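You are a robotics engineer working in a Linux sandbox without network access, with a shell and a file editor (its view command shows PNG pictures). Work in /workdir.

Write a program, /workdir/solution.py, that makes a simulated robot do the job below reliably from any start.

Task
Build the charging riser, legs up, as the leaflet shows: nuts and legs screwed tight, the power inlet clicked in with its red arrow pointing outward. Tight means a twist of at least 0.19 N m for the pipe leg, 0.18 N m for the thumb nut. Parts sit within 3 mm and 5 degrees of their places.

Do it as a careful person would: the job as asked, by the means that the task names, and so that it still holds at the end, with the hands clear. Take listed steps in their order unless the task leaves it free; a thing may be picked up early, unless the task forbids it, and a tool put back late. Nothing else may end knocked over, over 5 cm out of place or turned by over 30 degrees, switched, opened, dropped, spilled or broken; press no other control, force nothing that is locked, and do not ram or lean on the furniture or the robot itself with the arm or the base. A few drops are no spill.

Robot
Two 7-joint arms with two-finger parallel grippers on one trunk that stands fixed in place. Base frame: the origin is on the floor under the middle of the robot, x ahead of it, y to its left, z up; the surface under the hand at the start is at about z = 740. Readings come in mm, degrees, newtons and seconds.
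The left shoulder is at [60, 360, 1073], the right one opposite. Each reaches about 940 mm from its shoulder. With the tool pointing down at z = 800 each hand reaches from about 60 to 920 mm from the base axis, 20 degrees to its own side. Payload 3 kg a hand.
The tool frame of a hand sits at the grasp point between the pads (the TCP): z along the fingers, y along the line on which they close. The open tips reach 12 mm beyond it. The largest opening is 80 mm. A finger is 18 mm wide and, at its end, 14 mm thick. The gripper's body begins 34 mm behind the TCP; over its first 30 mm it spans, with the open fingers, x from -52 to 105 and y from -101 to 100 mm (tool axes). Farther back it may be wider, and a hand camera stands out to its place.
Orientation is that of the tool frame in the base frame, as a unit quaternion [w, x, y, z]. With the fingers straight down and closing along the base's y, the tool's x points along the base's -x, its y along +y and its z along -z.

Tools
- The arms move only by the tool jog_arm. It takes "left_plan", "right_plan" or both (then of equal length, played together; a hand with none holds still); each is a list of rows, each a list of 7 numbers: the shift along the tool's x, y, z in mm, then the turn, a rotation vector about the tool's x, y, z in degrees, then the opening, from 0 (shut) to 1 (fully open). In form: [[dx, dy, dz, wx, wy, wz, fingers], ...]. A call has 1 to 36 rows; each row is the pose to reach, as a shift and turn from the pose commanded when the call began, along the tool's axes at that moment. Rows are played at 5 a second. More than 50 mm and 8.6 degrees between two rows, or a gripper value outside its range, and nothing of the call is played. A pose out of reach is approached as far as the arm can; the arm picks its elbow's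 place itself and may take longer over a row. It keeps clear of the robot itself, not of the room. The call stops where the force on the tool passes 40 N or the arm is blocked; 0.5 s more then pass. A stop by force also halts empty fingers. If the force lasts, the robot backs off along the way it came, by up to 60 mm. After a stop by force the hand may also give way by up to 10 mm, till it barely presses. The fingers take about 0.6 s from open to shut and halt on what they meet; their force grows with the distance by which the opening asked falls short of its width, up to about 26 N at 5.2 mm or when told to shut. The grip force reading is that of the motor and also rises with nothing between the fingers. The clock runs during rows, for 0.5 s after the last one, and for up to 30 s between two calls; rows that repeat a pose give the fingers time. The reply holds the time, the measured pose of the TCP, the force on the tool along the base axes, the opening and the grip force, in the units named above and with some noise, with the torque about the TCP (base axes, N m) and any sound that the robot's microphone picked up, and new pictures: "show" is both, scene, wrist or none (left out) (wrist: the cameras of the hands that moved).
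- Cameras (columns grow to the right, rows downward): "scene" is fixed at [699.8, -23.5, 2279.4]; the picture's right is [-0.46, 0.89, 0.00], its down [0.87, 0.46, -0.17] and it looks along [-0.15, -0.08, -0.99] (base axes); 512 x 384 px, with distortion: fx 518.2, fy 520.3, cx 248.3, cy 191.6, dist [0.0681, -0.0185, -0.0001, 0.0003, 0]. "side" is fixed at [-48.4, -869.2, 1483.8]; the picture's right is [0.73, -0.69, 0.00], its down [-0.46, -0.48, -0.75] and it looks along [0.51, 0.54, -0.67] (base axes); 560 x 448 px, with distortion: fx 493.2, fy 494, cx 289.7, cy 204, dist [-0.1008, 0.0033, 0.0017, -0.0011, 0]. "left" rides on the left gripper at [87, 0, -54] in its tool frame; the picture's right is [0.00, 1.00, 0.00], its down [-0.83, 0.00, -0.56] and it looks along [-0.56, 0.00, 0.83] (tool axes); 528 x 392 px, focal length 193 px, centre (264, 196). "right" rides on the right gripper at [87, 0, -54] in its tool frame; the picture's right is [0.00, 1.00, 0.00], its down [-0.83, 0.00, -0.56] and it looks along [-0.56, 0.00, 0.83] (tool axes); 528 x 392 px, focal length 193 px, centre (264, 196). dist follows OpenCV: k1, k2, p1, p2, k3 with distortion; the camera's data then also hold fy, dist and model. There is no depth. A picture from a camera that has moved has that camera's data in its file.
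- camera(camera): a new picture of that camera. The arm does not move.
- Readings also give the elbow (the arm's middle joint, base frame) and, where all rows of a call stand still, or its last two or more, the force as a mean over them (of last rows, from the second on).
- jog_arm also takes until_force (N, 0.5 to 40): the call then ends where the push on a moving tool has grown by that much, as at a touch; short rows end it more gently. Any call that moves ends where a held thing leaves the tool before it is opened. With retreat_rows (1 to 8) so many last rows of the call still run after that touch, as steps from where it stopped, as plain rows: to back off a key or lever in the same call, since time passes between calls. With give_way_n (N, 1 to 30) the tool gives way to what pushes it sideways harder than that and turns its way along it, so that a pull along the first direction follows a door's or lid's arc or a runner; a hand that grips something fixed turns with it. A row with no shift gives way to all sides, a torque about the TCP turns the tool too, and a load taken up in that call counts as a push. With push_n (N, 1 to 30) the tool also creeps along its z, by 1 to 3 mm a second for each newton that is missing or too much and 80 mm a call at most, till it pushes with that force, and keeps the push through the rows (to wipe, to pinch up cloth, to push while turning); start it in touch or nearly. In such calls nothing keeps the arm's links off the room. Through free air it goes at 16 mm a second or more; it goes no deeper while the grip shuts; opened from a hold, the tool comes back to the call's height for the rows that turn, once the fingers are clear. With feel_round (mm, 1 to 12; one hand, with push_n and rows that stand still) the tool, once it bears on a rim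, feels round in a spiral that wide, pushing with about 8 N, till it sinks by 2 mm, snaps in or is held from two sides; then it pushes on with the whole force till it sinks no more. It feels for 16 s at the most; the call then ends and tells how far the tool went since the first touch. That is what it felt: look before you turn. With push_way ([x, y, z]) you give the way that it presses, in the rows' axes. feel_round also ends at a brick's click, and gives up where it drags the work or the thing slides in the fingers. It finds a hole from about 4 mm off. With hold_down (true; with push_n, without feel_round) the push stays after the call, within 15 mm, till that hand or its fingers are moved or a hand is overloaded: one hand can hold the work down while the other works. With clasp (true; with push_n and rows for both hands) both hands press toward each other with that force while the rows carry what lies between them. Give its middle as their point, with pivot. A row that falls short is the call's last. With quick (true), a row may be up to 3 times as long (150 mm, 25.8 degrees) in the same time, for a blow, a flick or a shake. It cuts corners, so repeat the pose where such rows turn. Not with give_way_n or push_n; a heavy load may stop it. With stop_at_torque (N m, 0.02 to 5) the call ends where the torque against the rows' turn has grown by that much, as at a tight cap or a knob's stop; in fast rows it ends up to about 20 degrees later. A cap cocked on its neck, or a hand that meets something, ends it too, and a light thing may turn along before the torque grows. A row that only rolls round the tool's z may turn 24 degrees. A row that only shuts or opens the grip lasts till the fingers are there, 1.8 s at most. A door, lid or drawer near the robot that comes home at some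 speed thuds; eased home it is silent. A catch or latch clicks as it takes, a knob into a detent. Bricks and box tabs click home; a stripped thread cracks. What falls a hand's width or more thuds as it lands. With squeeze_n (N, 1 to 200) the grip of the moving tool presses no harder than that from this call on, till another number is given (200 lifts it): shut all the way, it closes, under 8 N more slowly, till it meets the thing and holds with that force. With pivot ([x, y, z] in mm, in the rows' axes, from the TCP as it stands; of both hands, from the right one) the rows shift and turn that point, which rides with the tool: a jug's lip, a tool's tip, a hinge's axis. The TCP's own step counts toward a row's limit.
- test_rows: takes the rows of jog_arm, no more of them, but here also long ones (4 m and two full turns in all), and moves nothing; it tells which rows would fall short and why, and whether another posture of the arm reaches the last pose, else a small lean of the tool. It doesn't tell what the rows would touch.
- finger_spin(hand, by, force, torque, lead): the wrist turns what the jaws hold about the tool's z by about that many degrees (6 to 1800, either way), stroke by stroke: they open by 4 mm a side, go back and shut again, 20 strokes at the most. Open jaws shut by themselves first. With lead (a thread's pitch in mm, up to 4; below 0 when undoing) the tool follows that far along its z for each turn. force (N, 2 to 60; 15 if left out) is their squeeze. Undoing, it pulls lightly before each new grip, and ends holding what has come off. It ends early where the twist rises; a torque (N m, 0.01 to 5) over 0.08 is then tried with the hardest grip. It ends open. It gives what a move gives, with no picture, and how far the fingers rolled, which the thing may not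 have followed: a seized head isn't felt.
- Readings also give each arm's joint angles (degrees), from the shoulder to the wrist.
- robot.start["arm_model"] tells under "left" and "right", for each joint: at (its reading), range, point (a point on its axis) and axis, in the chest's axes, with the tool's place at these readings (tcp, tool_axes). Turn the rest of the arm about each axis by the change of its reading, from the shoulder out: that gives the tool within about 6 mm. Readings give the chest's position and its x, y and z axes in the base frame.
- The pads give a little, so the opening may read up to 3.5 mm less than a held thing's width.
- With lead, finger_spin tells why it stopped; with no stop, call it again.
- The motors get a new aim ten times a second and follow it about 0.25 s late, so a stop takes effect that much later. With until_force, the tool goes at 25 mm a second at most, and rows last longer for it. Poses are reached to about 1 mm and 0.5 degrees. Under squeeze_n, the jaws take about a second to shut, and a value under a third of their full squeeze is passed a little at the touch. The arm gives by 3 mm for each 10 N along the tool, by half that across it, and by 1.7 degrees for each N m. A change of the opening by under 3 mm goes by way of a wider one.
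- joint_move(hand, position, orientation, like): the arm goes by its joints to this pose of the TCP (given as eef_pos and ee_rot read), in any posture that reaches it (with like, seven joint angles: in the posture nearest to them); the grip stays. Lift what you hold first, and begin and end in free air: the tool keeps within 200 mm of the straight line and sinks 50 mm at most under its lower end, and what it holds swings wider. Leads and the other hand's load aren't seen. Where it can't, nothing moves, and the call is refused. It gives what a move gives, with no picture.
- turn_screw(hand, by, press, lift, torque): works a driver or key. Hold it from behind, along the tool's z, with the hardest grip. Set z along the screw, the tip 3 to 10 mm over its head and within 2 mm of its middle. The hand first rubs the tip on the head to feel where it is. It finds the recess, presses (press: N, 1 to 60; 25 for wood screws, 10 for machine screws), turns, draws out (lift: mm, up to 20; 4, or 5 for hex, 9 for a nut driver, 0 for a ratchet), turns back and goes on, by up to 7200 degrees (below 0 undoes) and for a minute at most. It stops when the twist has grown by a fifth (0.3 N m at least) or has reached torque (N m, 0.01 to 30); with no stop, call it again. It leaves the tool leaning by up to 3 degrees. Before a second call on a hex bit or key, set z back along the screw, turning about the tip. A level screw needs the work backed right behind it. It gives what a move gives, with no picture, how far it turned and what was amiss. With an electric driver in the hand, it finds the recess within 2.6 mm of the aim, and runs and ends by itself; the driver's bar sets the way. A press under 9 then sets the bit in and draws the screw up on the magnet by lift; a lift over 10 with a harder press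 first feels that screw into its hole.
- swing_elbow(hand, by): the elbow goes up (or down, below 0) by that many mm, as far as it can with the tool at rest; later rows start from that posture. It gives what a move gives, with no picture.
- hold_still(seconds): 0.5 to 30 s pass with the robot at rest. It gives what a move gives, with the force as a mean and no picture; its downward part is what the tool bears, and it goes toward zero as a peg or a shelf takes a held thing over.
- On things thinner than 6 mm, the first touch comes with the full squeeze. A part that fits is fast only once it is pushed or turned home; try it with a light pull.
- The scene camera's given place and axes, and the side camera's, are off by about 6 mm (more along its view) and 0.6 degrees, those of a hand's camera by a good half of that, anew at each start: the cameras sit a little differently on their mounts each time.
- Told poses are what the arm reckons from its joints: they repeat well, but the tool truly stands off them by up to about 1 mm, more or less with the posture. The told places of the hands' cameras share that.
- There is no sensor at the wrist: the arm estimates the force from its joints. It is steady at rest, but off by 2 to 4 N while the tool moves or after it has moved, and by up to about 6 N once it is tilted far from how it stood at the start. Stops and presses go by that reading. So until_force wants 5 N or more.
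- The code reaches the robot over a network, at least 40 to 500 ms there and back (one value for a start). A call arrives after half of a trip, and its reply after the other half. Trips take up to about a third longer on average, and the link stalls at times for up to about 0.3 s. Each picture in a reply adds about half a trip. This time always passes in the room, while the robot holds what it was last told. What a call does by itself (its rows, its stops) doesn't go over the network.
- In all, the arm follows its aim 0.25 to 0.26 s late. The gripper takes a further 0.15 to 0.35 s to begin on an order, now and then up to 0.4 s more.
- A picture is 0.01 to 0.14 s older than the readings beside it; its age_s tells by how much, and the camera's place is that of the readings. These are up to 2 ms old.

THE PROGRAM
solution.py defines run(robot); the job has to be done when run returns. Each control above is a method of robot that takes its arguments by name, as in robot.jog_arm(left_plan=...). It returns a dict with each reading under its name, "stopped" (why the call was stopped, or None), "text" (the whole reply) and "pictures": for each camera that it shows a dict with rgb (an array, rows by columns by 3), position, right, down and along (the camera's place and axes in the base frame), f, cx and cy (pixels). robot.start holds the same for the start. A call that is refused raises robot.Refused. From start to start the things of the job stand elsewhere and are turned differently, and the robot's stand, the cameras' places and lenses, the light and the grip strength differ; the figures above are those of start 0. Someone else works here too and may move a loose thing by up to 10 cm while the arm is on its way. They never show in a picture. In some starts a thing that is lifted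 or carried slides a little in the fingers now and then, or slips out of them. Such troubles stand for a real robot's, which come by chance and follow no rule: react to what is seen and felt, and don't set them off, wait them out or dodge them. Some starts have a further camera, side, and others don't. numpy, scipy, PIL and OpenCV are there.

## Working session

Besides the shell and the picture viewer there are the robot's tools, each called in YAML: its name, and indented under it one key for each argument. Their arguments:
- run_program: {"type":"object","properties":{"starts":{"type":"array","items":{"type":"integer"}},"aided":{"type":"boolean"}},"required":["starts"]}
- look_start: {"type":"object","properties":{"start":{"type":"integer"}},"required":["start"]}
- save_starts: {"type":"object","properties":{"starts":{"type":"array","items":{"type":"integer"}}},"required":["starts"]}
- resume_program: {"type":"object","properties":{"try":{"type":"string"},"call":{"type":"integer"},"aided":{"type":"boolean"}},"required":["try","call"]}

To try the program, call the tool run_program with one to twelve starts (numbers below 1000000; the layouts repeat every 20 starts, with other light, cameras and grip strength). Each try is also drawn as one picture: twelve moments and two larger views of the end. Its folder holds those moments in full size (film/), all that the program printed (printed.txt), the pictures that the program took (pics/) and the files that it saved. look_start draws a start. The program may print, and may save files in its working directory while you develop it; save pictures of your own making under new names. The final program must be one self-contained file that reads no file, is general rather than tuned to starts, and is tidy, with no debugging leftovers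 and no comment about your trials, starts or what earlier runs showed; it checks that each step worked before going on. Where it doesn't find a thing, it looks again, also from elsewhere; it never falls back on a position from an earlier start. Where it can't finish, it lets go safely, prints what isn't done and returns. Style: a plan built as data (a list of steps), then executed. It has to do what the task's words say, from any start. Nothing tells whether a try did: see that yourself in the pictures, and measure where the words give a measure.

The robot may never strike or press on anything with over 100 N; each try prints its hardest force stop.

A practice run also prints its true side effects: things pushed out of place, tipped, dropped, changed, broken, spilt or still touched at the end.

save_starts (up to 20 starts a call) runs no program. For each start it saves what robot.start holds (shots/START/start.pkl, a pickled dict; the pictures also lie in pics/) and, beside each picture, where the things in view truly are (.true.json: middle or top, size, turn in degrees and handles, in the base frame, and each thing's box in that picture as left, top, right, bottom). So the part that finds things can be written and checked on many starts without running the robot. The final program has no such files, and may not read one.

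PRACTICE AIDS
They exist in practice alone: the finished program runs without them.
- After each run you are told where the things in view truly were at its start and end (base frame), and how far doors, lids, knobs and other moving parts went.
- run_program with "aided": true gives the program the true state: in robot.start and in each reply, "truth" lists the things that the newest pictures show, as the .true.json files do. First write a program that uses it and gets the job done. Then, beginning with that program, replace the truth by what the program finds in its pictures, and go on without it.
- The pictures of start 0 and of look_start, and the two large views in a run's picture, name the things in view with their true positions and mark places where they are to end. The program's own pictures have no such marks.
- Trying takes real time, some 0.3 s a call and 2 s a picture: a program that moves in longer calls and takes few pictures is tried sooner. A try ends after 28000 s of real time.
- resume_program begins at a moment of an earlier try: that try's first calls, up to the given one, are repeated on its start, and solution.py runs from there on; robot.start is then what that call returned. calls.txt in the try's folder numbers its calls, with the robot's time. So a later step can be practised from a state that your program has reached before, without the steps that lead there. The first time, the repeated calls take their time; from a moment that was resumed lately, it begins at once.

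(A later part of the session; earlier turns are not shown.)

```bash
cd /workdir && cat src/f_work.py
```

```text
# ---------------------------------------------------------------- planning

HIGH, LOW = 110, 45     # heights over a grasp from which the hand looks at the part
MOST_LEAN = 50          # of the hand in picking up
REGRASP_COST = 30       # in degrees of lean, as all costs of grasps are


@dataclass
class Grasp:
    arm: Arm
    part: Part
    hold: np.ndarray        # the tool's pose in the part's frame
    opening: float          # on the way down
    direct: bool            # whether it also reaches the seat
    cost: float

    @property
    def tool(self):
        return self.part.pose @ self.hold


def hold_of(kind, turn=0, lean=0):
    return pose_of(z=kind.hub, rz=turn) @ pose_of(ry=lean) @ pose_of(z=kind.grip - kind.hub) @ FINGERS_DOWN


def width_between(kind, hold):
    return kind.waist or np.ptp(kind.corners @ hold[:3, 1])


def is_snagged(kind, hold):
    """Whether the part itself is in the way of the fingers or of the palm."""
    x, y, z = apply(inv(hold), kind.skin).T
    return z.min() < -PALM or ((abs(x) < 10) & (abs(y) > width_between(kind, hold) / 2 + 2) & (z < TIPS)).any()


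def centred(pose, tool, hold):
    """A part's pose once the fingers, in closing, have squared it and pushed it to the middle between them."""
    held, across = tool @ inv(hold), tool[:3, 1] * (1, 1, 0)
    position = pose[:3, 3] + across * (across @ (held - pose)[:3, 3])
    return pose_of(*position, rz=yaw_of(held @ inv(pose))) @ pose_of(*-pose[:3, 3]) @ pose


def placings(arm, hold, place, step=None):
    """The tool poses within reach that put a part, held like this, at the place."""
    period = step.kind.symmetry if step and step.kind.symmetry else 20
    tools = [place @ pose_of(rz=turn) @ hold for turn in range(0, 360, period)]
    return [tool for tool in tools
            if not (step and step.slots and abs(tool[:3, 1] @ place[:3, 0]) < 0.7) and arm.linkage.reaches(tool)]


def rate_grasp(arm, part, hold, direct, relief):
    """The grasp with this hold, drawn back a little if that frees the fingers. None if it cannot be made."""
    kind, tool, linkage = part.kind, part.pose @ hold, arm.linkage
    if lean_of(tool) > MOST_LEAN or abs(tool[2, 1]) > (0.6 if kind.symmetry else 0.3) or is_snagged(kind, hold):
        return None
    if not (linkage.reaches(tool) and linkage.reaches(raised(tool, HIGH))):
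        return None
    width, options = width_between(kind, hold), []
    for back, gap in itertools.product((0, 2.5, 5), (18, 8)):
        room = relief.elbow_room(linkage.body(tool, width, width + gap) - back * tool[:3, 2])
        options.append((80 / (room + gap / 8) + 6 * back if room > 0 else 110 - room + 3 * back, back, gap))
    cost, back, gap = min(options)
    failures = sum(1 + 2 * (other.arm is arm) + 2 * np.allclose(other.hold[:3, :3], hold[:3, :3], atol=0.3)
                   for other in part.failed)
    cost += (REGRASP_COST * (not direct) + 8 * failures + 60 * abs(tool[2, 1]) + lean_of(tool) / 5
             + 3 * ((linkage.posture(tool)[6] - WRIST_MIDDLE) / WRIST_SPAN) ** 2
             + 20 * (linkage.bearing(tool) * arm.outward < -60))
    return Grasp(arm, part, hold @ pose_of(z=-back), width + gap, direct, cost)


def best_grasp(arms, bench, parts, step):
    """The best grasp for one of the parts, or None. The first arm is preferred."""
    kind, seat, best = step.kind, bench.seat(step), None
    turns = {0: range(0, 360, 15), 180: (90, 270)}.get(kind.symmetry, range(0, 360, 90))
    reliefs = {part: bench.relief(without=part) for part in parts}

    @cache
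    def can_seat(arm, turn):
        return bool(placings(arm, hold_of(kind, turn), seat, step))

    for lean in sorted(range(-174, 180, 6), key=abs):
        if best and best.cost < abs(lean) + REGRASP_COST:
            break
        for arm, part, turn in itertools.product(arms, parts, turns):
            sits_true = not lean and (tilt_of(part.pose) < 1 or kind is PLATE)
            direct = sits_true and can_seat(arm, turn if kind.symmetry else 0)
            grasp = rate_grasp(arm, part, hold_of(kind, turn, lean), direct, reliefs[part])
            if grasp:
                grasp.cost += abs(lean) + 3 * (arm is not arms[0]) + norm((part.pose - seat)[:2, 3]) / 200
                best = grasp if not best or grasp.cost < best.cost else best
    return best


def most_upright(load, opening):
    """The pose of a held part over the origin in which it is as upright as the floor lets the hand make it."""
    hold, fingers = inv(load.pose), fingers_skin(opening)
    for turn in sorted(range(-180, 180, 3), key=abs):
        pose = pose_of(0, 0, 0, *hold[:3, 1] * turn)
        pose = raised(pose, -apply(pose, load.kind.corners)[:, 2].min())
        tool = pose @ hold
        fall = max(0, 6 - apply(tool, HAND_SKIN)[:, 2].min(), 1 - apply(tool, fingers)[:, 2].min())
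        topples = tilt_of(pose) > 7 and apply(pose, load.kind.middle)[2] > load.kind.radius + 10
        if fall < 4 + abs(turn) / 14 and lean_of(tool) < 80 and not topples:
            break
    return raised(pose, fall)


def resting_places(arms, bench, step):
    """Level poses on the table at which the first arm has room to put its load down, the handiest first."""
    arm, relief = arms[0], bench.relief()
    attitude = most_upright(arm.load, arm.opening)
    hold, may_roll = attitude @ inv(arm.load.pose), tilt_of(attitude) > 1
    takers = [other for other in arms if placings(other, hold_of(step.kind), bench.seat(step))]

    def cost(spot):
        place, room, depth = spot
        strain = sum(max(0, abs(norm((place - user.linkage.shoulder)[:2]) - 560) - 170) for user in {arm, *takers[:1]})
        walled = relief.headroom(ring(110, 45) + place, 20) < 0
        return (2 * strain + 40 * walled + 3000 / min(room, 45) + norm(place - arm.pose[:3, 3]) / 10
                - may_roll * min(depth, 80) / 2)

    def room_for(tool):
        body = arm.body(raised(tool, 3), arm.opening, arm.opening + 14)
        return relief.elbow_room(body) - abs(arm.roll_to(tool)) / 100

    places = []
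    for place, _, _ in sorted(bench.free_spots(step.kind), key=cost):
        if all(norm(place - other) > 45 for other in places):
            places.append(place)
            tools = []
            for tool in sorted(placings(arm, hold, pose_of(*place)), key=room_for, reverse=True):
                if room_for(tool) > 8 and all(tool[:3, 1] @ other[:3, 1] < 0.6 for other in tools):
                    tools.append(tool)
                    yield tool @ inv(hold)
                    if not (may_roll or step.kind.symmetry):
                        break


# ---------------------------------------------------------------- the work

ATTEMPTS = 12           # for one step
PRESS = 27              # N, with the fingertips
PROBES = np.vstack([(0, 0, 0), ring(1.1, 0, 6), ring(2.2, 0, 10)])      # shifts with which a seat is felt for
TIGHT = 0.26            # N m
FINAL_TURN = 24         # on top of that, as the torque reading is coarse
MOST_TWIST = 0.55       # N m, in the final turn, unless the fingers slip first


class Assembler:
    def __init__(self, robot):
        self.arms = [Arm(robot, "left"), Arm(robot, "right")]      # the first is at work, the other keeps away
        self.bench = None
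        self.taken_from = None
        self.flaws = []

    @property
    def arm(self):
        return self.arms[0]

    # -------- moving about

    def use(self, arm):
        """Makes this the arm at work."""
        for other in self.arms:
            if other is not arm and norm((other.pose - other.rest)[:3, 3]) > 30:
                self.travel(other.rest, 80, other)
        self.arms.sort(key=lambda other: other is not arm)

    def travel(self, goal, jaws=None, arm=None):
        """Takes the hand up, across and down to the goal, no higher than the things on the way require."""
        arm = arm or self.arm
        arm.raise_elbow()
        if arm.linkage.posture(goal) is None:
            raise Trouble(f"a place is beyond the {arm.side} arm's reach")
        height = max(arm.aim[2, 3], goal[2, 3])
        if self.bench:
            relief = self.bench.relief()
            for pose in line(arm.aim, goal, 12, arm.roll_to(goal))[:-1]:
                body = arm.body(pose, arm.opening, jaws or arm.opening)
                height = max(height, pose[2, 3] + 12 - relief.headroom(body, 12))
        twisted = abs(arm.joints - arm.usual_joints).max() > 75 and norm((goal - arm.aim)[:2, 3]) > 60 and not arm.load
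        if twisted or arm.tangled:
            height = max(height + 50, TABLE_HEIGHT + 240 + (arm.load.kind.grip if arm.load else 0))
            arm.untangle(at_height(goal, height))
        start, end = at_height(arm.aim, height), at_height(goal, height)
        ascent = line(arm.aim, start) + [start] if abs(height - arm.aim[2, 3]) > 1 else []
        arm.follow(ascent + line(start, end, roll=arm.roll_to(goal)) + [end], jaws)
        if height > goal[2, 3] + 0.1:
            arm.move(goal)

    def cleared(self, arm, pose):
        """The pose, raised as far as the open hand needs to keep off everything."""
        return raised(pose, max(0, 10 - self.bench.relief().headroom(arm.body(pose, 80), 12))) if self.bench else pose

    def look_from(self, goal):
        """A picture from the goal, or from as near it as the arm reaches."""
        for back in range(0, 300, 20):
            pose = self.cleared(self.arm, pose_of(-back) @ goal)
            if self.arm.linkage.reaches(pose):
                self.travel(pose, 80)
                break
        return self.arm.look()

    def views_round(self, place, height):
        """Pictures of a place from four sides, taken one by one by the arm that gets round it best."""
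        def poses(arm):
            frame = pose_of(*place, rz=arm.linkage.bearing(pose_of(*place)))
            for turn in range(0, 360, 90):
                options = (frame @ pose_of(ry=lean) @ pose_of(z=height, rz=turn) for lean in (0, -20, 20, -40))
                options = (self.cleared(arm, pose @ FINGERS_DOWN) for pose in options)
                yield from itertools.islice(filter(arm.linkage.reaches, options), 1)

        rounds = {arm: list(poses(arm)) for arm in self.arms}
        merits = {arm: sum(1 - lean_of(pose) / 80 for pose in rounds[arm]) + (arm is self.arm) for arm in self.arms}
        self.use(max(merits, key=merits.get))
        for pose in sorted(rounds[self.arm], key=lambda pose: self.arm.linkage.posture(pose)[6]):
            yield self.look_from(pose)

    # -------- finding things

    def find_board(self):
        """The board's rough pose, seen from where the hands are or else from other places."""
        ahead_of_robot = pose_of(550, 0, TABLE_HEIGHT + BOARD_HEIGHT)
        for ahead, aside in ((None, None), (480, 200), (400, 330), (620, 200)):
            for arm in self.arms if ahead else []:
                self.travel(pose_of(ahead, aside * arm.outward, TABLE_HEIGHT + 320) @ FINGERS_DOWN, 80, arm)
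            views = [arm.look() for arm in self.arms]
            board, score = spot(BOARD.marks, views, ahead_of_robot, 350, range(-90, 90, 3))
            if score > 0.25:
                return max((board, board @ pose_of(rz=180)), key=lambda pose: sum(
                    fit(BOARD, [view], pose, ALL_AXES, reaches=(8, 4, 2, 1.5))[1] for view in views))
        raise Trouble("the board is nowhere to be seen")

    def calibrate_camera(self, board):
        """Learns how the camera of the arm at work sits and how it shows the table. Returns the board's pose."""
        side, mount, views = self.arm.outward, self.arm.camera.mount, []
        for height, turn, tip, lean in ((160, 0, 0, -20), (100, -90, 0, -30), (100, -170, 0, 0), (110, -80, -30, 0)):
            place = board[:3, 3] + (-30, 55 * side, height)
            views.append(self.look_from(pose_of(*place, tip * side, lean) @ pose_of(rz=turn * side) @ FINGERS_DOWN))
        board, agreement = calibrate(views, board)
        note("calibrated", vector_of(board), agreement, vector_of(self.arm.camera.mount))  #DEV
        if agreement < 0.7:
            self.arm.camera.mount = mount
            raise Trouble("the pictures of the board do not agree")
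        around = grid(range(-200, 180, 10), range(-290, 291, 10), [-BOARD_HEIGHT])
        around = apply(board, around[(abs(around[:, :2]) > (135, 250)).any(1)])
        colours = [sample(view.rgb, view.pixels(around)[None])[0][view.shows(view.pixels(around))] for view in views]
        self.arm.camera.table_colour = np.median(np.vstack(colours), axis=0)
        return board

    def overviews(self, arm, board, turn=0):
        """Pictures of this arm's side of the table, taken one by one."""
        side = arm.outward
        for x, y in ((-120, 140), (90, 280), (140, 480), (-90, 460)):
            self.use(arm)
            yield self.look_from(pose_of(*board[:3, 3] + (x, y * side, 220), rz=-turn * side) @ FINGERS_DOWN)

    def survey(self):
        """Finds the board, calibrates both cameras on it and looks over the table."""
        for _ in range(3):
            try:
                board, views, heights = self.find_board(), [], {}
                for arm in list(self.arms):
                    self.use(arm)
                    board = self.calibrate_camera(board)
                    heights[arm.camera] = board[2, 3]
                    views += self.overviews(arm, board)
                board = at_height(board, np.mean(list(heights.values())))
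                for camera, height in heights.items():      # both are to see the board equally high
                    camera.mount = raised(camera.mount, height - board[2, 3])
                self.bench = Bench(board, views)
                note("parts", *[f"\n   {p.kind.name} {vector_of(p.pose)[[0, 1, 2, 5]].round()} {p.score:.2f}" for p in sorted(self.bench.loose, key=lambda p: p.kind.name)])  #DEV
                return
            except Trouble as trouble:
                print(f"Survey: {trouble}; trying again.")
        raise Stuck("the table could not be surveyed")

    def examine(self, kind, place):
        note("examine", kind.name, place)  #DEV
        self.bench.examine(kind, list(self.views_round(place, LOW + max(kind.height, kind.size))), place)

    def look_for(self, kind, wanted, views):
        """Examines what may be a part of this kind till so many are known, using no more views than it takes."""
        def doubts():
            parts = sorted(self.bench.loose, key=lambda part: -part.score)
            return [part.middle for part in parts if part.kind is kind and part.doubtful]

        def leads():
            yield from doubts()
            for view in views:
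                self.bench.notice(view)
                yield from doubts()
                yield from self.bench.strays(kind, view)

        places, tried = leads(), []
        while len(self.bench.stock(kind)) < wanted and (place := next(places, None)) is not None:
            if all(norm(place - other) > 12 for other in tried):
< truncated lines 300-365 >
...ise Trouble(f"the fingers did not close on the {kind.name}")
        self.bench.loose.remove(part)
        self.taken_from = part.pose
        pose = centred(part.pose, arm.pose, grasp.hold)
        seen, score = fit(kind.shape, [arm.look()], pose, [X], pose_of(rz=yaw_of(arm.pose)), (6, 3, 1.5))
        has_shifted = score > 0.4 and norm(seen - pose) > 2
        arm.load = Part(kind, inv(arm.pose) @ (seen if has_shifted else pose))
        note("gripped", vector_of(arm.load.pose @ grasp.hold), round(score, 2), "seen %.1f" % (inv(arm.pose) @ (seen - pose))[0, 3])  #DEV
        self.draw_out()

    def draw_out(self):
        """Slides a part out from under whatever overhangs it, and lifts it."""
        arm, relief = self.arm, self.bench.relief()
        top = apply(arm.pose @ arm.load.pose, arm.load.kind.skin)
        top[:, 2] = top[:, 2].max()
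        if top[0, 2] < self.bench.table + BATTEN_HEIGHT and relief.headroom(top, 2) < 0:
            body = arm.body(raised(arm.pose, 2), arm.opening)
            shifts = np.vstack([ring(distance, 1, 16) for distance in (12, 20, 28, 36, 44)])
            shift = max(shifts, key=lambda shift: min(4, relief.elbow_room(body + shift)))
            arm.move(pose_of(*shift) @ arm.aim, stride=6)
        arm.move(raised(arm.aim, 30), stride=20)

    # -------- putting down

    def check_load(self):
        """Looks how the part sits in the fingers now, as it may have slid down or turned. Returns the picture."""
        arm, kind, view = self.arm, self.arm.load.kind, self.arm.look()
        shape, pose = kind.shape, arm.pose @ arm.load.pose
        _, guess = view.match(shape, pose, 12)
        turned, agreement = fit(shape, [view], guess, [X, Y, Z, RY], arm.pose)
        guess = max((raised(pose, -drop) for drop in np.arange(-3, 9, 0.7)), key=lambda at: view.match(shape, at, 0)[0])
        slid, slid_agreement = fit(shape, [view], guess, [Z])
        note("load", vector_of(inv(arm.pose) @ turned @ inv(arm.load.pose)), round(agreement, 2), round((slid - pose)[2, 3], 2), round(slid_agreement, 2), "SLID" * bool(abs(slid - pose)[2, 3] > 1.2), "TURNED" * bool(slid_agreement < 0.55 * agreement))  #DEV
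        if max(agreement, slid_agreement) > 0.4:
            is_turned = (np.radians(tilt_of(inv(pose) @ turned)) * kind.size > 1.6
                         and slid_agreement < (0.8 if kind is PLATE else 0.55) * agreement)
            arm.load.pose = inv(arm.pose) @ (turned if is_turned or slid_agreement < 0.3 else slid)
        return view

    def let_go(self, gap=14):
        arm = self.arm
        arm.load = None
        arm.set_jaws(arm.opening + gap)
        arm.move(raised(arm.aim, LOW + 10), stride=20)

    def resting_place(self, step):
        """The place on the table from which the held part is best taken up again."""
        attitude, rated = most_upright(self.arm.load, self.arm.opening), []
        for place in itertools.islice(resting_places(self.arms, self.bench, step), 30):
            grasp = best_grasp(self.arms, self.bench, [Part(step.kind, place @ attitude)], step)
            rated.append((grasp.cost if grasp else np.inf, place))
            if rated[-1][0] < 25 + (15 + max(0, tilt_of(attitude) - 30)) * (tilt_of(attitude) > 1):
                break
        return min(rated, key=lambda entry: entry[0])[1] if rated else self.taken_from @ inv(attitude)

    def set_down(self, step):
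        """Puts the held part on the table, upright or as nearly so as the hold allows."""
        arm, place = self.arm, self.resting_place(step)
        self.travel(raised(place, 18) @ most_upright(arm.load, arm.opening) @ inv(arm.load.pose))
        self.check_load()
        target = place @ most_upright(arm.load, arm.opening)
        note("set down", vector_of(target), "tilt", round(tilt_of(target)), "lean", round(lean_of(target @ inv(arm.load.pose))))  #DEV
        arm.play(line(arm.aim, raised(target, 8) @ inv(arm.load.pose)))
        arm.feel_toward(raised(target, -3) @ inv(arm.load.pose))
        may_roll = tilt_of(target) > 1 or lean_of(arm.pose) > 40
        self.bench.record(Part(step.kind, target, doubtful=may_roll))
        self.let_go()
        if may_roll:
            self.look_round(step)

    # -------- seating

    def gap(self, step):
        """How high the held part stands over its seat."""
        return (self.arm.pose @ self.arm.load.pose - self.bench.seat(step))[2, 3]

    def seating_pose(self, step, hold):
        """The handiest pose of the tool that has a part, held like this, in its seat."""
        arm, relief = self.arm, self.bench.relief()

        def worth(tool):
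            wound_up = arm.linkage.roll_sign * (arm.linkage.posture(tool)[6] - WRIST_MIDDLE) < 0
            room = relief.elbow_room(arm.linkage.body(tool))
            return room + 3 * bool(step.pitch and wound_up) - abs(arm.roll_to(tool)) / 100

        tools = placings(arm, hold, self.bench.seat(step), step)
        if not tools:
            raise Trouble(f"the seat is out of reach with the {step.kind.name} held like this")
        return max(tools, key=worth)

    def check_board(self, step):
        """Looks, from over the seat, at the held part and at the board."""
        arm, seat = self.arm, self.bench.seat(step)
        if not self.bench.follow_board(self.check_load(), Part(step.kind, arm.pose @ arm.load.pose)):
            arm.move(raised(arm.aim, 150))
            self.bench.follow_board(arm.look(), Part(step.kind, arm.pose @ arm.load.pose))
        elif norm(self.bench.seat(step) - seat) < 15:
            return
        raise Trouble("the board does not lie as it did")

    def enters(self, step, tool):
        """Feels down toward the tool's pose at the seat, and tells whether the held part goes in."""
        self.arm.feel_toward(raised(tool, step.rest - 4))
        note("touch gap", round(self.gap(step), 1), "rest", step.rest, "entry", step.entry, (tool @ self.arm.load.pose - self.bench.seat(step))[:3, 3].round(1))  #DEV
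        if self.gap(step) > min(step.rest + 4, (step.rest + step.entry) / 2):
            return False
        if step.push:
            self.arm.feel_toward(raised(tool, -6), step.push)
        return not step.push or self.gap(step) < step.entry - 4

    def lower_in(self, step):
        """Lines the held part up with its seat and puts it in, feeling round if it meets the rim."""
        arm, bench = self.arm, self.bench
        turn = inv(bench.seat(step)) @ self.seating_pose(step, inv(arm.load.pose)) @ arm.load.pose

        def tool_at(height, shift=()):
            return pose_of(*shift) @ raised(bench.seat(step), height) @ turn @ inv(arm.load.pose)

        shifts, felt = PROBES[:7], []
        for _ in range(2):
            self.travel(tool_at(step.entry + 16))
            self.check_board(step)
            for shift in shifts:
                arm.move(tool_at(step.entry + 3, shift), stride=8)
                if self.enters(step, tool_at(0, shift)):
                    return
                felt.append((self.gap(step), *shift))
                arm.move(tool_at(step.entry + 3, shift), stride=8)
            shifts = PROBES[np.argsort(-PROBES @ min(felt)[1:])]    # from the side on which it sank deepest
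        raise Trouble(f"the {step.kind.name} does not go into its seat")

    def go_over_seat(self, step):
        """Brings an empty hand over the part that stands in the seat, and returns the pose in which it holds it."""
        hold = raised(hold_of(step.kind), step.rest)
        self.use(max(self.arms, key=lambda arm: bool(placings(arm, hold, self.bench.seat(step), step))))
        tool = self.seating_pose(step, hold)
        self.travel(raised(tool, LOW), width_between(step.kind, hold) + 18)
        return tool

    def press_home(self, step):
        """Presses on the part with shut fingers, and tells whether it is down and, if it clicks, has clicked."""
        arm, top = self.arm, raised(self.bench.seat(step), step.kind.height)
        home = pose_of(*top[:2, 3], top[2, 3] + TIPS, rz=yaw_of(arm.aim @ FINGERS_DOWN)) @ FINGERS_DOWN
        arm.move(raised(home, step.entry + 25), 0)
        arm.move(raised(home, step.entry + 3))
        arm.feel_toward(raised(home, -3))
        for _ in range(4):
            arm.feel_toward(raised(home, -12), PRESS if step.push else TOUCH)
            gap = (arm.pose - home)[2, 3]
            note("pressed gap", round(gap, 1), arm.sounds)  #DEV
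            is_home = -7 < gap < 1 and not (step.clicks and arm.sounds[-1:] not in (["snap"], ["click"]))
            if is_home or not step.push:
                break
        arm.move(raised(home, LOW))
        arm.set_jaws(60)
        return is_home

    def screw_tight(self, step):
        """Turns the gripped part stroke by stroke, and tells whether it has withstood the tightening torque."""
        arm, stalls, turned, idle = self.arm, 0, 0, []
        arm.load, width, top, thread = None, arm.opening, arm.pose[:3, 3], 360 * step.rest / step.pitch
        while turned < thread + 900:
            if turned or arm.wrist_room(1) < 60:
                arm.set_jaws(width + 8)
                arm.play(rolls(arm.aim, arm.wrist_room(-1)))
            angle, before, start = arm.wrist_room(1), arm.pose, arm.aim.copy()
            start[:3, 3] = top - (0, 0, step.pitch * min(thread, turned + angle) / 360)
            idle.append(arm.twist)      # the reading has an offset, and the stop counts from zero at the least
            growth = max(0.05, np.mean(idle) + TIGHT - max(0, arm.twist))
            stopped = arm.play([arm.aim, start] + rolls(start, angle), 0, stop_at_torque=float(growth))
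            angle = wrapped(yaw_of(inv(before) @ arm.pose) - 150) + 150
            turned += max(angle, 10)
            note("stroke", round(angle), round(turned), stopped, (arm.pose - self.bench.seat(step))[:2, 3])  #DEV
            stalls = stalls + (angle < 60) if stopped else 0
            if stalls >= (1 if turned > thread else 4):
                arm.play(rolls(arm.aim, FINAL_TURN, 4), stop_at_torque=MOST_TWIST)
                return True
        return False

    def take_home(self, step):
        """Screws or presses the part home that stands in its seat, held or not. Tells whether it felt right."""
        load = self.arm.load
        is_true = load and norm(apply(load.pose, (0, 0, step.kind.grip))) < 3 and lean_of(load.pose) < 2
        if load and not (step.pitch and is_true):
            self.let_go(8 if step.slots else 14)
        if not load or (step.pitch and not is_true):
            tool = self.go_over_seat(step)
            if step.pitch:
                self.arm.feel_toward(tool)
                self.arm.set_jaws(0)
        if step.pitch:
            is_tight = abs(self.arm.opening + 1 - step.kind.waist) < 3.5 and self.screw_tight(step)
            self.let_go()
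            return is_tight
        return self.press_home(step) if step.push or (step.slots and not load) else True

    def looks_seated(self, step):
        kind, view = step.kind, self.arm.look()
        self.bench.follow_board(view)
        seat = self.bench.seat(step)
        pose, agreement = fit(kind.shape, [view], seat, level_axes(kind, seat))
        note("seated?", vector_of(inv(seat) @ pose)[[0, 1, 5]], round(agreement, 2), "colour %.2f" % view.colour_share(kind, seat), "match %.2f" % view.match(kind.shape, seat, 2)[0])  #DEV
        return (agreement > 0.35 and norm(vector_of(inv(seat) @ pose)) < 3 and not is_reversed(kind, view, pose)
                and view.match(kind.shape, seat, 2)[0] > 0.3 and view.colour_share(kind, seat) > 0.5)

    def fasten(self, step):
        """Takes the part home, and checks that by touch and by eye."""
        kind, bench = step.kind, self.bench
        felt_right = self.take_home(step)
        if not (self.looks_seated(step) and felt_right):
            note("DOUBT felt", felt_right)  #DEV
            self.look_round(step)
            if bench.take_seated(step):
                is_amiss = step.slots and not felt_right
            else:
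                is_amiss = not felt_right or (len(bench.stock(kind)) >= bench.needed(kind) and not step.pitch)
            if is_amiss:
                raise Trouble(f"the {kind.name} is not in its seat")
            self.flaws += [f"a {kind.name} may not be fast"] * (not felt_right)
        bench.fitted.append(Part(kind, bench.seat(step)))
        bench.loose = [part for part in bench.loose if norm(part.middle - bench.fitted[-1].middle) > 15]

    # -------- carrying out the plan

    def bring(self, step):
        """Picks a part up and lowers it into its seat or else sets it down handier. Tells whether it is in."""
        grasp = self.choose_grasp(step)
        self.pick_up(grasp)
        if grasp.direct:
            self.lower_in(step)
        else:
            self.set_down(step)
        return grasp.direct

    def free_hand(self, step):
        """Takes the hand up after some trouble, and puts down what it holds."""
        arm = self.arm
        if not arm.load and arm.jaws < arm.opening - 5:
            arm.set_jaws(arm.opening + 8)
        with contextlib.suppress(Shortfall):
            arm.move(raised(arm.aim, 40), stride=12)
        if arm.load:
            self.set_down(step)

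    def carry_out(self, step):
        troubled, second_chances = False, 2
        for _ in range(ATTEMPTS):
            try:
                if troubled:
                    self.free_hand(step)
                    self.look_round(step)
                    troubled = False
                if second_chances and self.bench.take_seated(step):
                    second_chances -= 1
                elif not self.bring(step):
                    continue
                self.fasten(step)
                return
            except Stuck:
                raise
            except Trouble as trouble:
                print(f"Fitting a {step.kind.name}: {trouble}; trying again.")
                note("TROUBLE", trouble)  #DEV
                troubled = True
        raise Stuck(f"a {step.kind.name} could not be fitted")

    def withdraw(self):
        if self.bench and len(self.bench.fitted) < len(PLAN):
            self.free_hand(PLAN[len(self.bench.fitted)])
        self.use(None)


def run(robot):
    assembler, done = Assembler(robot), 0
    try:
        assembler.survey()
        for step in PLAN:
            note("STEP", done, step.kind.name, step.seat)  #DEV
            assembler.carry_out(step)
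            done += 1
    except Exception as trouble:    # whatever it is, the hands still have to be freed
        print(f"Stopped: {trouble}. Not fitted: {', '.join(step.kind.name for step in PLAN[done:])}.")
        import traceback; traceback.print_exc(file=TRACE); TRACE.flush()  #DEV
    else:
        flaws = " and ".join(assembler.flaws)
        print(f"All parts are fitted, but {flaws}." if flaws else "The riser is built.")
    try:
        assembler.withdraw()
    except Trouble as trouble:
        print(f"The hands could not be withdrawn: {trouble}.")
```

```bash
cd /workdir && sed -n 295,370p src/f_work.py
```

```text
                yield from self.bench.strays(kind, view)

        places, tried = leads(), []
        while len(self.bench.stock(kind)) < wanted and (place := next(places, None)) is not None:
            if all(norm(place - other) > 12 for other in tried):
                tried.append(place)
                self.examine(kind, place)

    def look_round(self, step):
        """Looks for a part that has gone missing: in its seat if the hand is near that, and then round the hand."""
        kind, place, bench = step.kind, self.arm.pose[:3, 3], self.bench
        seat = apply(raised(bench.seat(step), step.rest), kind.middle)
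        if norm((place - seat)[:2]) < 60:
            self.examine(kind, seat)
        self.look_for(kind, bench.needed(kind), self.views_round((*place[:2], bench.table), 210))

    def search(self, kind):
        """Looks over the whole table, from ever other sides, till a part of this kind is known."""
        rounds = itertools.product((0, 90, 170), list(self.arms))
        self.look_for(kind, 1, (view for turn, arm in rounds for view in self.overviews(arm, self.bench.board, turn)))
        if not self.bench.stock(kind):
            raise Stuck(f"no {kind.name} is to be seen")

    # -------- picking up

    def choose_grasp(self, step):
        """A grasp for a part that the step needs. One that has fallen on the board comes first."""
        self.search(step.kind)
        parts = self.bench.stock(step.kind)
        on_board = [part for part in parts if self.bench.is_over_board(part)]
        grasp = best_grasp(self.arms, self.bench, on_board, step) or best_grasp(self.arms, self.bench, parts, step)
        if not grasp:
            self.bench.loose = [part for part in self.bench.loose if part not in parts]
            raise Trouble(f"no {step.kind.name} is within reach")
        note("grasp", step.kind.name, grasp.arm.side, vector_of(grasp.tool @ FINGERS_DOWN), "hold", vector_of(grasp.hold @ FINGERS_DOWN)[2:3], round(lean_of(grasp.hold)), grasp.opening, grasp.direct, round(grasp.cost, 1))  #DEV
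        return grasp

    def look_at(self, grasp):
        """Looks at the part twice on the way down to its grasp, and brings its pose up to date."""
        part, kind, views = grasp.part, grasp.part.kind, []
        for height in (HIGH, LOW):
            self.travel(raised(grasp.tool, height), grasp.opening)
            views.append(self.arm.look())
            if height == HIGH:
                self.bench.notice(views[0])
            pose, score = recognise(kind, views[-1], [part.pose])
            shift = norm(apply(pose, kind.middle) - part.middle)
            note("look", kind.name, height, vector_of(inv(part.pose) @ pose), round(score, 2))  #DEV
            if score < 0.15 or (shift > 6 if part.examined else height == LOW and (shift > 2.5 or score < 0.4)):
                raise Trouble(f"the {kind.name} does not lie as it did")
            part.pose = pose if score > SEEN else part.pose
        pose, agreement = fit(kind.shape, views, part.pose, level_axes(kind, part.pose) + [Z])
        note("height", vector_of(inv(part.pose) @ pose), round(agreement, 2))  #DEV
        is_off = abs((pose - part.pose)[2, 3]) > 3.5 and pose[2, 3] > self.bench.table
        if is_reversed(kind, views[-1], part.pose) or (not part.examined and (is_off or agreement < 0.55)):
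            raise Trouble(f"the {kind.name} needs a closer look")

    def pick_up(self, grasp):
        arm, part, kind = grasp.arm, grasp.part, grasp.part.kind
        self.use(arm)
        part.doubtful = True    # till it is in the hand
        part.failed.append(grasp)
        self.look_at(grasp)
        arm.play(line(arm.aim, grasp.tool @ pose_of(z=-25)))
        if arm.feel_toward(grasp.tool):
            if norm((arm.pose - grasp.tool)[:3, 3]) > 5:
                raise Trouble(f"the hand met something beside the {kind.name}")
            arm.move(arm.aim @ pose_of(z=-1))
        arm.set_jaws(0)
        if abs(arm.opening + 1 - width_between(kind, grasp.hold)) > 3.5:
            raise Trouble(f"the fingers did not close on the {kind.name}")
        self.bench.loose.remove(part)
        self.taken_from = part.pose
        pose = centred(part.pose, arm.pose, grasp.hold)
        seen, score = fit(kind.shape, [arm.look()], pose, [X], pose_of(rz=yaw_of(arm.pose)), (6, 3, 1.5))
        has_shifted = score > 0.4 and norm(seen - pose) > 2
```

```bash
cd /workdir && cat src/e_bench.py
```

```text
# ---------------------------------------------------------------- the workbench

SEEN, SURE = 0.35, 0.5      # the least scores of a part that counts as seen, and as seen beyond doubt


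@dataclass(eq=False)
class Part:
    kind: Kind
    pose: np.ndarray
    score: float = 1.0
    doubtful: bool = False      # it has to be examined before it is taken
    examined: bool = False      # its pose was found from all sides
    failed: list = field(default_factory=list)     # the grasps that were tried on it

    @property
    def middle(self):
        return apply(self.pose, self.kind.middle)


class Relief:
    """A map of how high things stand on the table."""
    PITCH, CORNER, CELLS = 2.0, np.array([0, -1000]), (600, 1000)

    def __init__(self, table, things):
        self.heights = np.full(self.CELLS, table, np.float32)
        solids = [apply(pose, solid) for solids, pose in things for solid in solids]
        for solid in sorted(solids, key=lambda solid: solid[:, 2].max()):
            cv2.fillConvexPoly(self.heights, cv2.convexHull(self.cells(solid)[:, ::-1]), solid[:, 2].max())
        self.widened = {0: self.heights}

    def cells(self, points):
        return ((points[:, :2] - self.CORNER) / self.PITCH).round().astype(np.int32)

    def clearances(self, points, margin=0):
        """How far each point stays above everything that lies within the margin beside it."""
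        if margin not in self.widened:
            size = 2 * round(margin / self.PITCH) + 1
            self.widened[margin] = cv2.dilate(self.heights, cv2.getStructuringElement(cv2.MORPH_ELLIPSE, (size, size)))
        points = np.atleast_2d(points)
        rows, columns = np.clip(self.cells(points), 0, np.array(self.CELLS) - 1).T
        return points[:, 2] - self.widened[margin][rows, columns]

    def headroom(self, points, margin=0):
        return self.clearances(points, margin).min()

    def elbow_room(self, points):
        """The widest margin, of a few, with which the points are clear; below zero by how many of them are not."""
        for margin in (20, 12, 8, 4, 2):
            clashes = (self.clearances(points, margin) < -0.5).sum()
            if not clashes:
                return margin
        return -(clashes + 4 * (self.clearances(points) < -0.5).sum()) / 10


def solids_of(parts):
    return [(part.kind.shape.solids, part.pose) for part in parts]


class Bench:
    """Where the board, the fixtures and the parts were last seen."""

    def __init__(self, board, views):
        self.board, self.mat, self.table = board, board, board[2, 3] - BOARD_HEIGHT
        self.loose, self.fitted = [], []
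        self.on_table = list(apply(board, BOARD_SOLIDS[0]))
        rack, score = spot(RACK.marks, views, raised(board, RACK_HEIGHT - BOARD_HEIGHT), 550, range(-90, 90, 2))
        self.rack = fit(RACK, views, rack, [X, Y, RZ])[0] if score > 0.35 else None
        leaflet, score = spot(LEAFLET_OUTLINE, views, board @ pose_of(300, 0, -BOARD_HEIGHT), 135, range(-30, 31))
        self.leaflet = leaflet if score > 0.25 else None
        self.battens = None
        note("fixtures", vector_of(inv(board) @ self.rack), vector_of(inv(board) @ leaflet), score)  #DEV
        for view in views:
            self.notice(view)
        for part in self.loose:
            part.doubtful = part.score < SURE

    def seat(self, step):
        return self.board @ pose_of(*step.seat)

    def stock(self, kind):
        return [part for part in self.loose if part.kind is kind and not part.doubtful]

    def needed(self, kind):
        return sum(step.kind is kind for step in PLAN[len(self.fitted):])

    def is_over_board(self, part):
        points = apply(inv(self.board) @ part.pose, part.kind.skin)
        return (abs(points) < BOARD_SOLIDS[0].max(0))[:, :2].all(1).any()

    def ground(self):
        """The relief of the table, the board and the rack, without their studs."""
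        slabs = (BOARD_SOLIDS[:1], self.board), (RACK_SOLIDS[:1], self.rack)
        return Relief(self.table, [slab for slab in slabs if slab[1] is not None])

    def relief(self, without=None):
        fixtures = ((BOARD_SOLIDS, self.board), (MAT_SOLIDS, self.mat), (RACK_SOLIDS, self.rack),
                    (BATTEN_SOLIDS, self.battens), (LEAFLET_SOLIDS, self.leaflet))
        parts = [part for part in self.loose + self.fitted if part is not without]
        return Relief(self.table, [fixture for fixture in fixtures if fixture[1] is not None] + solids_of(parts))

    def depths_on_table(self, places):
        """How far each place lies inside the area in which the table is known to be."""
        outline = cv2.convexHull(np.float32(self.on_table)[:, :2].copy())
        return np.array([cv2.pointPolygonTest(outline, place[:2].tolist(), True) for place in places])

    def free_spots(self, kind):
        """Places on the table with room for a part and the fingers, each with that room and its depth on the table."""
        relief, places = self.relief(), grid(range(300, 900, 16), range(-700, 700, 16), [self.table])
        room = cv2.distanceTransform(np.uint8(relief.heights < self.table + 1), cv2.DIST_L2, 5) * relief.PITCH
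        spots = zip(places, room[tuple(relief.cells(places).T)] - kind.radius, self.depths_on_table(places))
        return [(place, room, depth) for place, room, depth in spots if room > 6 and depth > 0]

    def follow_board(self, view, *held):
        """Brings the board's pose up to date, as it lies loose. Tells whether it was seen."""
        view = view.without(self.fitted + list(held))

        def near(guess):
            return max((fit(BOARD, [view], guess, [X, Y, Z, RZ], reaches=reaches)
                        for reaches in ((3, 2, 1.5), (12, 8, 4, 2, 1.5))), key=lambda result: result[1])

        board, agreement = near(self.board)
        if agreement < SURE:
            board, agreement = near(spot(BOARD.marks, [view], self.board, 120, range(-30, 31, 3))[0])
            agreement -= 0.2
        note("board", vector_of(inv(self.board) @ board), round(agreement, 2))  #DEV
        if agreement >= SURE:
            for part in self.fitted:
                part.pose = board @ inv(self.board) @ part.pose
            self.board = board
        return agreement >= SURE

    def unexplained(self, view, parts):
        """The pixels that show neither the hand, nor the leaflet, nor one of these parts."""
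        mask = view.clear.copy()
        for solids, pose in solids_of(parts) + [(LEAFLET_SOLIDS, self.leaflet)] * (self.leaflet is not None):
            view.blank(mask, solids, pose)
        return mask

    def guesses(self, kind, view, ground):
        """For each patch of the picture that may be an upright part of this kind, the poses that it might have."""
        if kind is PLATE:
            for floor in (BATTEN_HEIGHT, 0):
                middle = pose_of(*view.tool[:2, 3], self.table + floor + kind.height)
                pose, _ = spot([rectangle(-27, 27, -100, 100)], [view], middle, 270, range(-90, 90, 2))
                yield [raised(pose, -kind.height)]
            return
        for floor in self.table + np.array([0, RACK_HEIGHT, BOARD_HEIGHT]):
            for place in view.blobs(kind, floor)[:12]:
                if abs(ground.headroom(place)) < 2:
                    yaws = yaw_of(self.board) + np.arange(0, kind.symmetry or 1, 250 / kind.radius)
                    yield [pose_of(*place, rz=yaw) for yaw in yaws]

    def notice(self, view):
        """Records the upright loose parts that the picture shows."""
        ground = self.ground()
        unexplained = self.unexplained(view, self.fitted + [part for part in self.loose if part.examined])

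        def is_new(kind, pose):
            return sample(unexplained, view.pixels(apply(pose, [[(0, 0, kind.core[0])]])))[0, 0] > 0.5

        for kind in filter(self.needed, (LEG, PLATE, FLANGE, COIL, FOAM, INLET, NUT, GLIDE)):
            sightings = [Part(kind, *recognise(kind, view, poses), doubtful=True)
                         for poses in self.guesses(kind, view, ground) if is_new(kind, poses[0])]
            for part in sorted(sightings, key=lambda part: -part.score):
                if part.score > SEEN and is_new(kind, part.pose):
                    view.blank(unexplained, kind.shape.solids, part.pose)
                    self.record(part)

    def record(self, seen):
        """Adds a sighting to the list of loose parts, or brings the part that it shows up to date."""
        if seen.kind is PLATE and self.battens is None and seen.pose[2, 3] > self.table + 5:
            self.battens = seen.pose
        if seen.score > 0.55:
            self.on_table.append(seen.middle)
        for part in self.loose:
            if part.kind is seen.kind and norm((part.middle - seen.middle)[:2]) < 24:
                if seen.examined:
                    part.pose, part.doubtful, part.examined = seen.pose, False, True
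                elif seen.score > part.score - 0.2 and not part.examined:
                    part.pose = seen.pose
                part.score = max(part.score, seen.score)
                return
        self.loose.append(seen)

    def strays(self, kind, view):
        """The places of patches that have the kind's colour and outline but no explanation, the likeliest first."""
        covers = [part for part in self.loose + self.fitted if part.kind is not PLATE or kind.shade == PLATE.shade]
        unexplained = self.unexplained(view, covers)
        if kind.shade == "dark":
            off_mat, off_board = np.ones((2, *unexplained.shape), np.float32)
            view.blank(off_mat, MAT_SOLIDS, self.mat)
            view.blank(off_board, BOARD_SOLIDS[:1], self.board)
            unexplained *= np.maximum(off_mat, 1 - off_board)
        ground, patches = self.ground(), []
        for pixel, area in view.patches(kind, unexplained):
            ray = (view.on_level(pixel, self.table + height) for height in range(60, 0, -2))
            place = next(place for place in ray if ground.headroom(place) < 18)
            area *= (apply(inv(view.pose), place)[2] / view.focus) ** 2
            if 0.5 < area / kind.size / kind.radius < 9 and self.depths_on_table([place])[0] > -160:
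                poses = [pose_of(*place) @ attitude for tilt in kind.tilts for attitude in kind.attitudes(tilt)]
                patches.append((max(view.match(kind.shape, pose, 12)[0] for pose in poses), place))
        note("strays", *[(round(float(a), 2), b.round()) for a, b in patches])  #DEV
        return [place for likeness, place in sorted(patches, key=lambda patch: -patch[0]) if likeness > 0.45]

    def make_out(self, kind, views, place):
        """The part that the pictures show at the place, set level if it nearly is."""
        pose, score = identify(kind, views, place)
        if np.radians(min(tilt_of(pose), lean_of(pose))) * kind.size < 2.2:
            middle, yaw = apply(pose, kind.middle), yaw_of(pose if kind.symmetry else self.board)
            pose = pose_of(*middle, rz=yaw) @ pose_of(rx=180 * (tilt_of(pose) > 90)) @ pose_of(*-kind.middle)
            pose, _ = fit(kind.shape, views, pose, level_axes(kind, pose) + [Z])
        elif not kind.symmetry:
            pose = pose @ pose_of(rz=np.degrees(np.arctan2(pose[2, 1], pose[2, 0])))    # its y becomes level
        note("examined", kind.name, apply(pose, kind.middle), "tilt %.0f score %.2f" % (tilt_of(pose), score))  #DEV
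        sunk = max(0, self.table - apply(pose, kind.corners)[:, 2].min())
        return Part(kind, raised(pose, sunk), score, examined=True)

    def examine(self, kind, views, place):
        """Settles whether a part of this kind lies at the place, and how."""
        if views:
            seen = self.make_out(kind, views, place)
            others = self.fitted + [part for part in self.loose if part.kind is not kind and not part.doubtful]
            alike = Relief(self.table, solids_of(part for part in others if part.kind.shade == kind.shade))
            if seen.score > SEEN and alike.headroom(seen.middle) > -3:
                self.record(seen)
        self.loose = [part for part in self.loose
                      if not (part.doubtful and part.kind is kind and norm(part.middle - place) < 15)]

    def take_seated(self, step):
        """Strikes a part off the loose ones if it has fallen into the step's seat, and tells whether one has."""
        for part in self.stock(step.kind):
            pose = inv(self.seat(step)) @ part.pose
            askew = max(abs(wrapped(yaw_of(pose), step.kind.symmetry or 1)), tilt_of(pose))
            highest = step.entry if step.slots else step.rest + 3.5
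            if norm(apply(pose, step.kind.middle)[:2]) < 4 and pose[2, 3] < highest and askew < 12:
                self.loose.remove(part)
                return True
        return False
```

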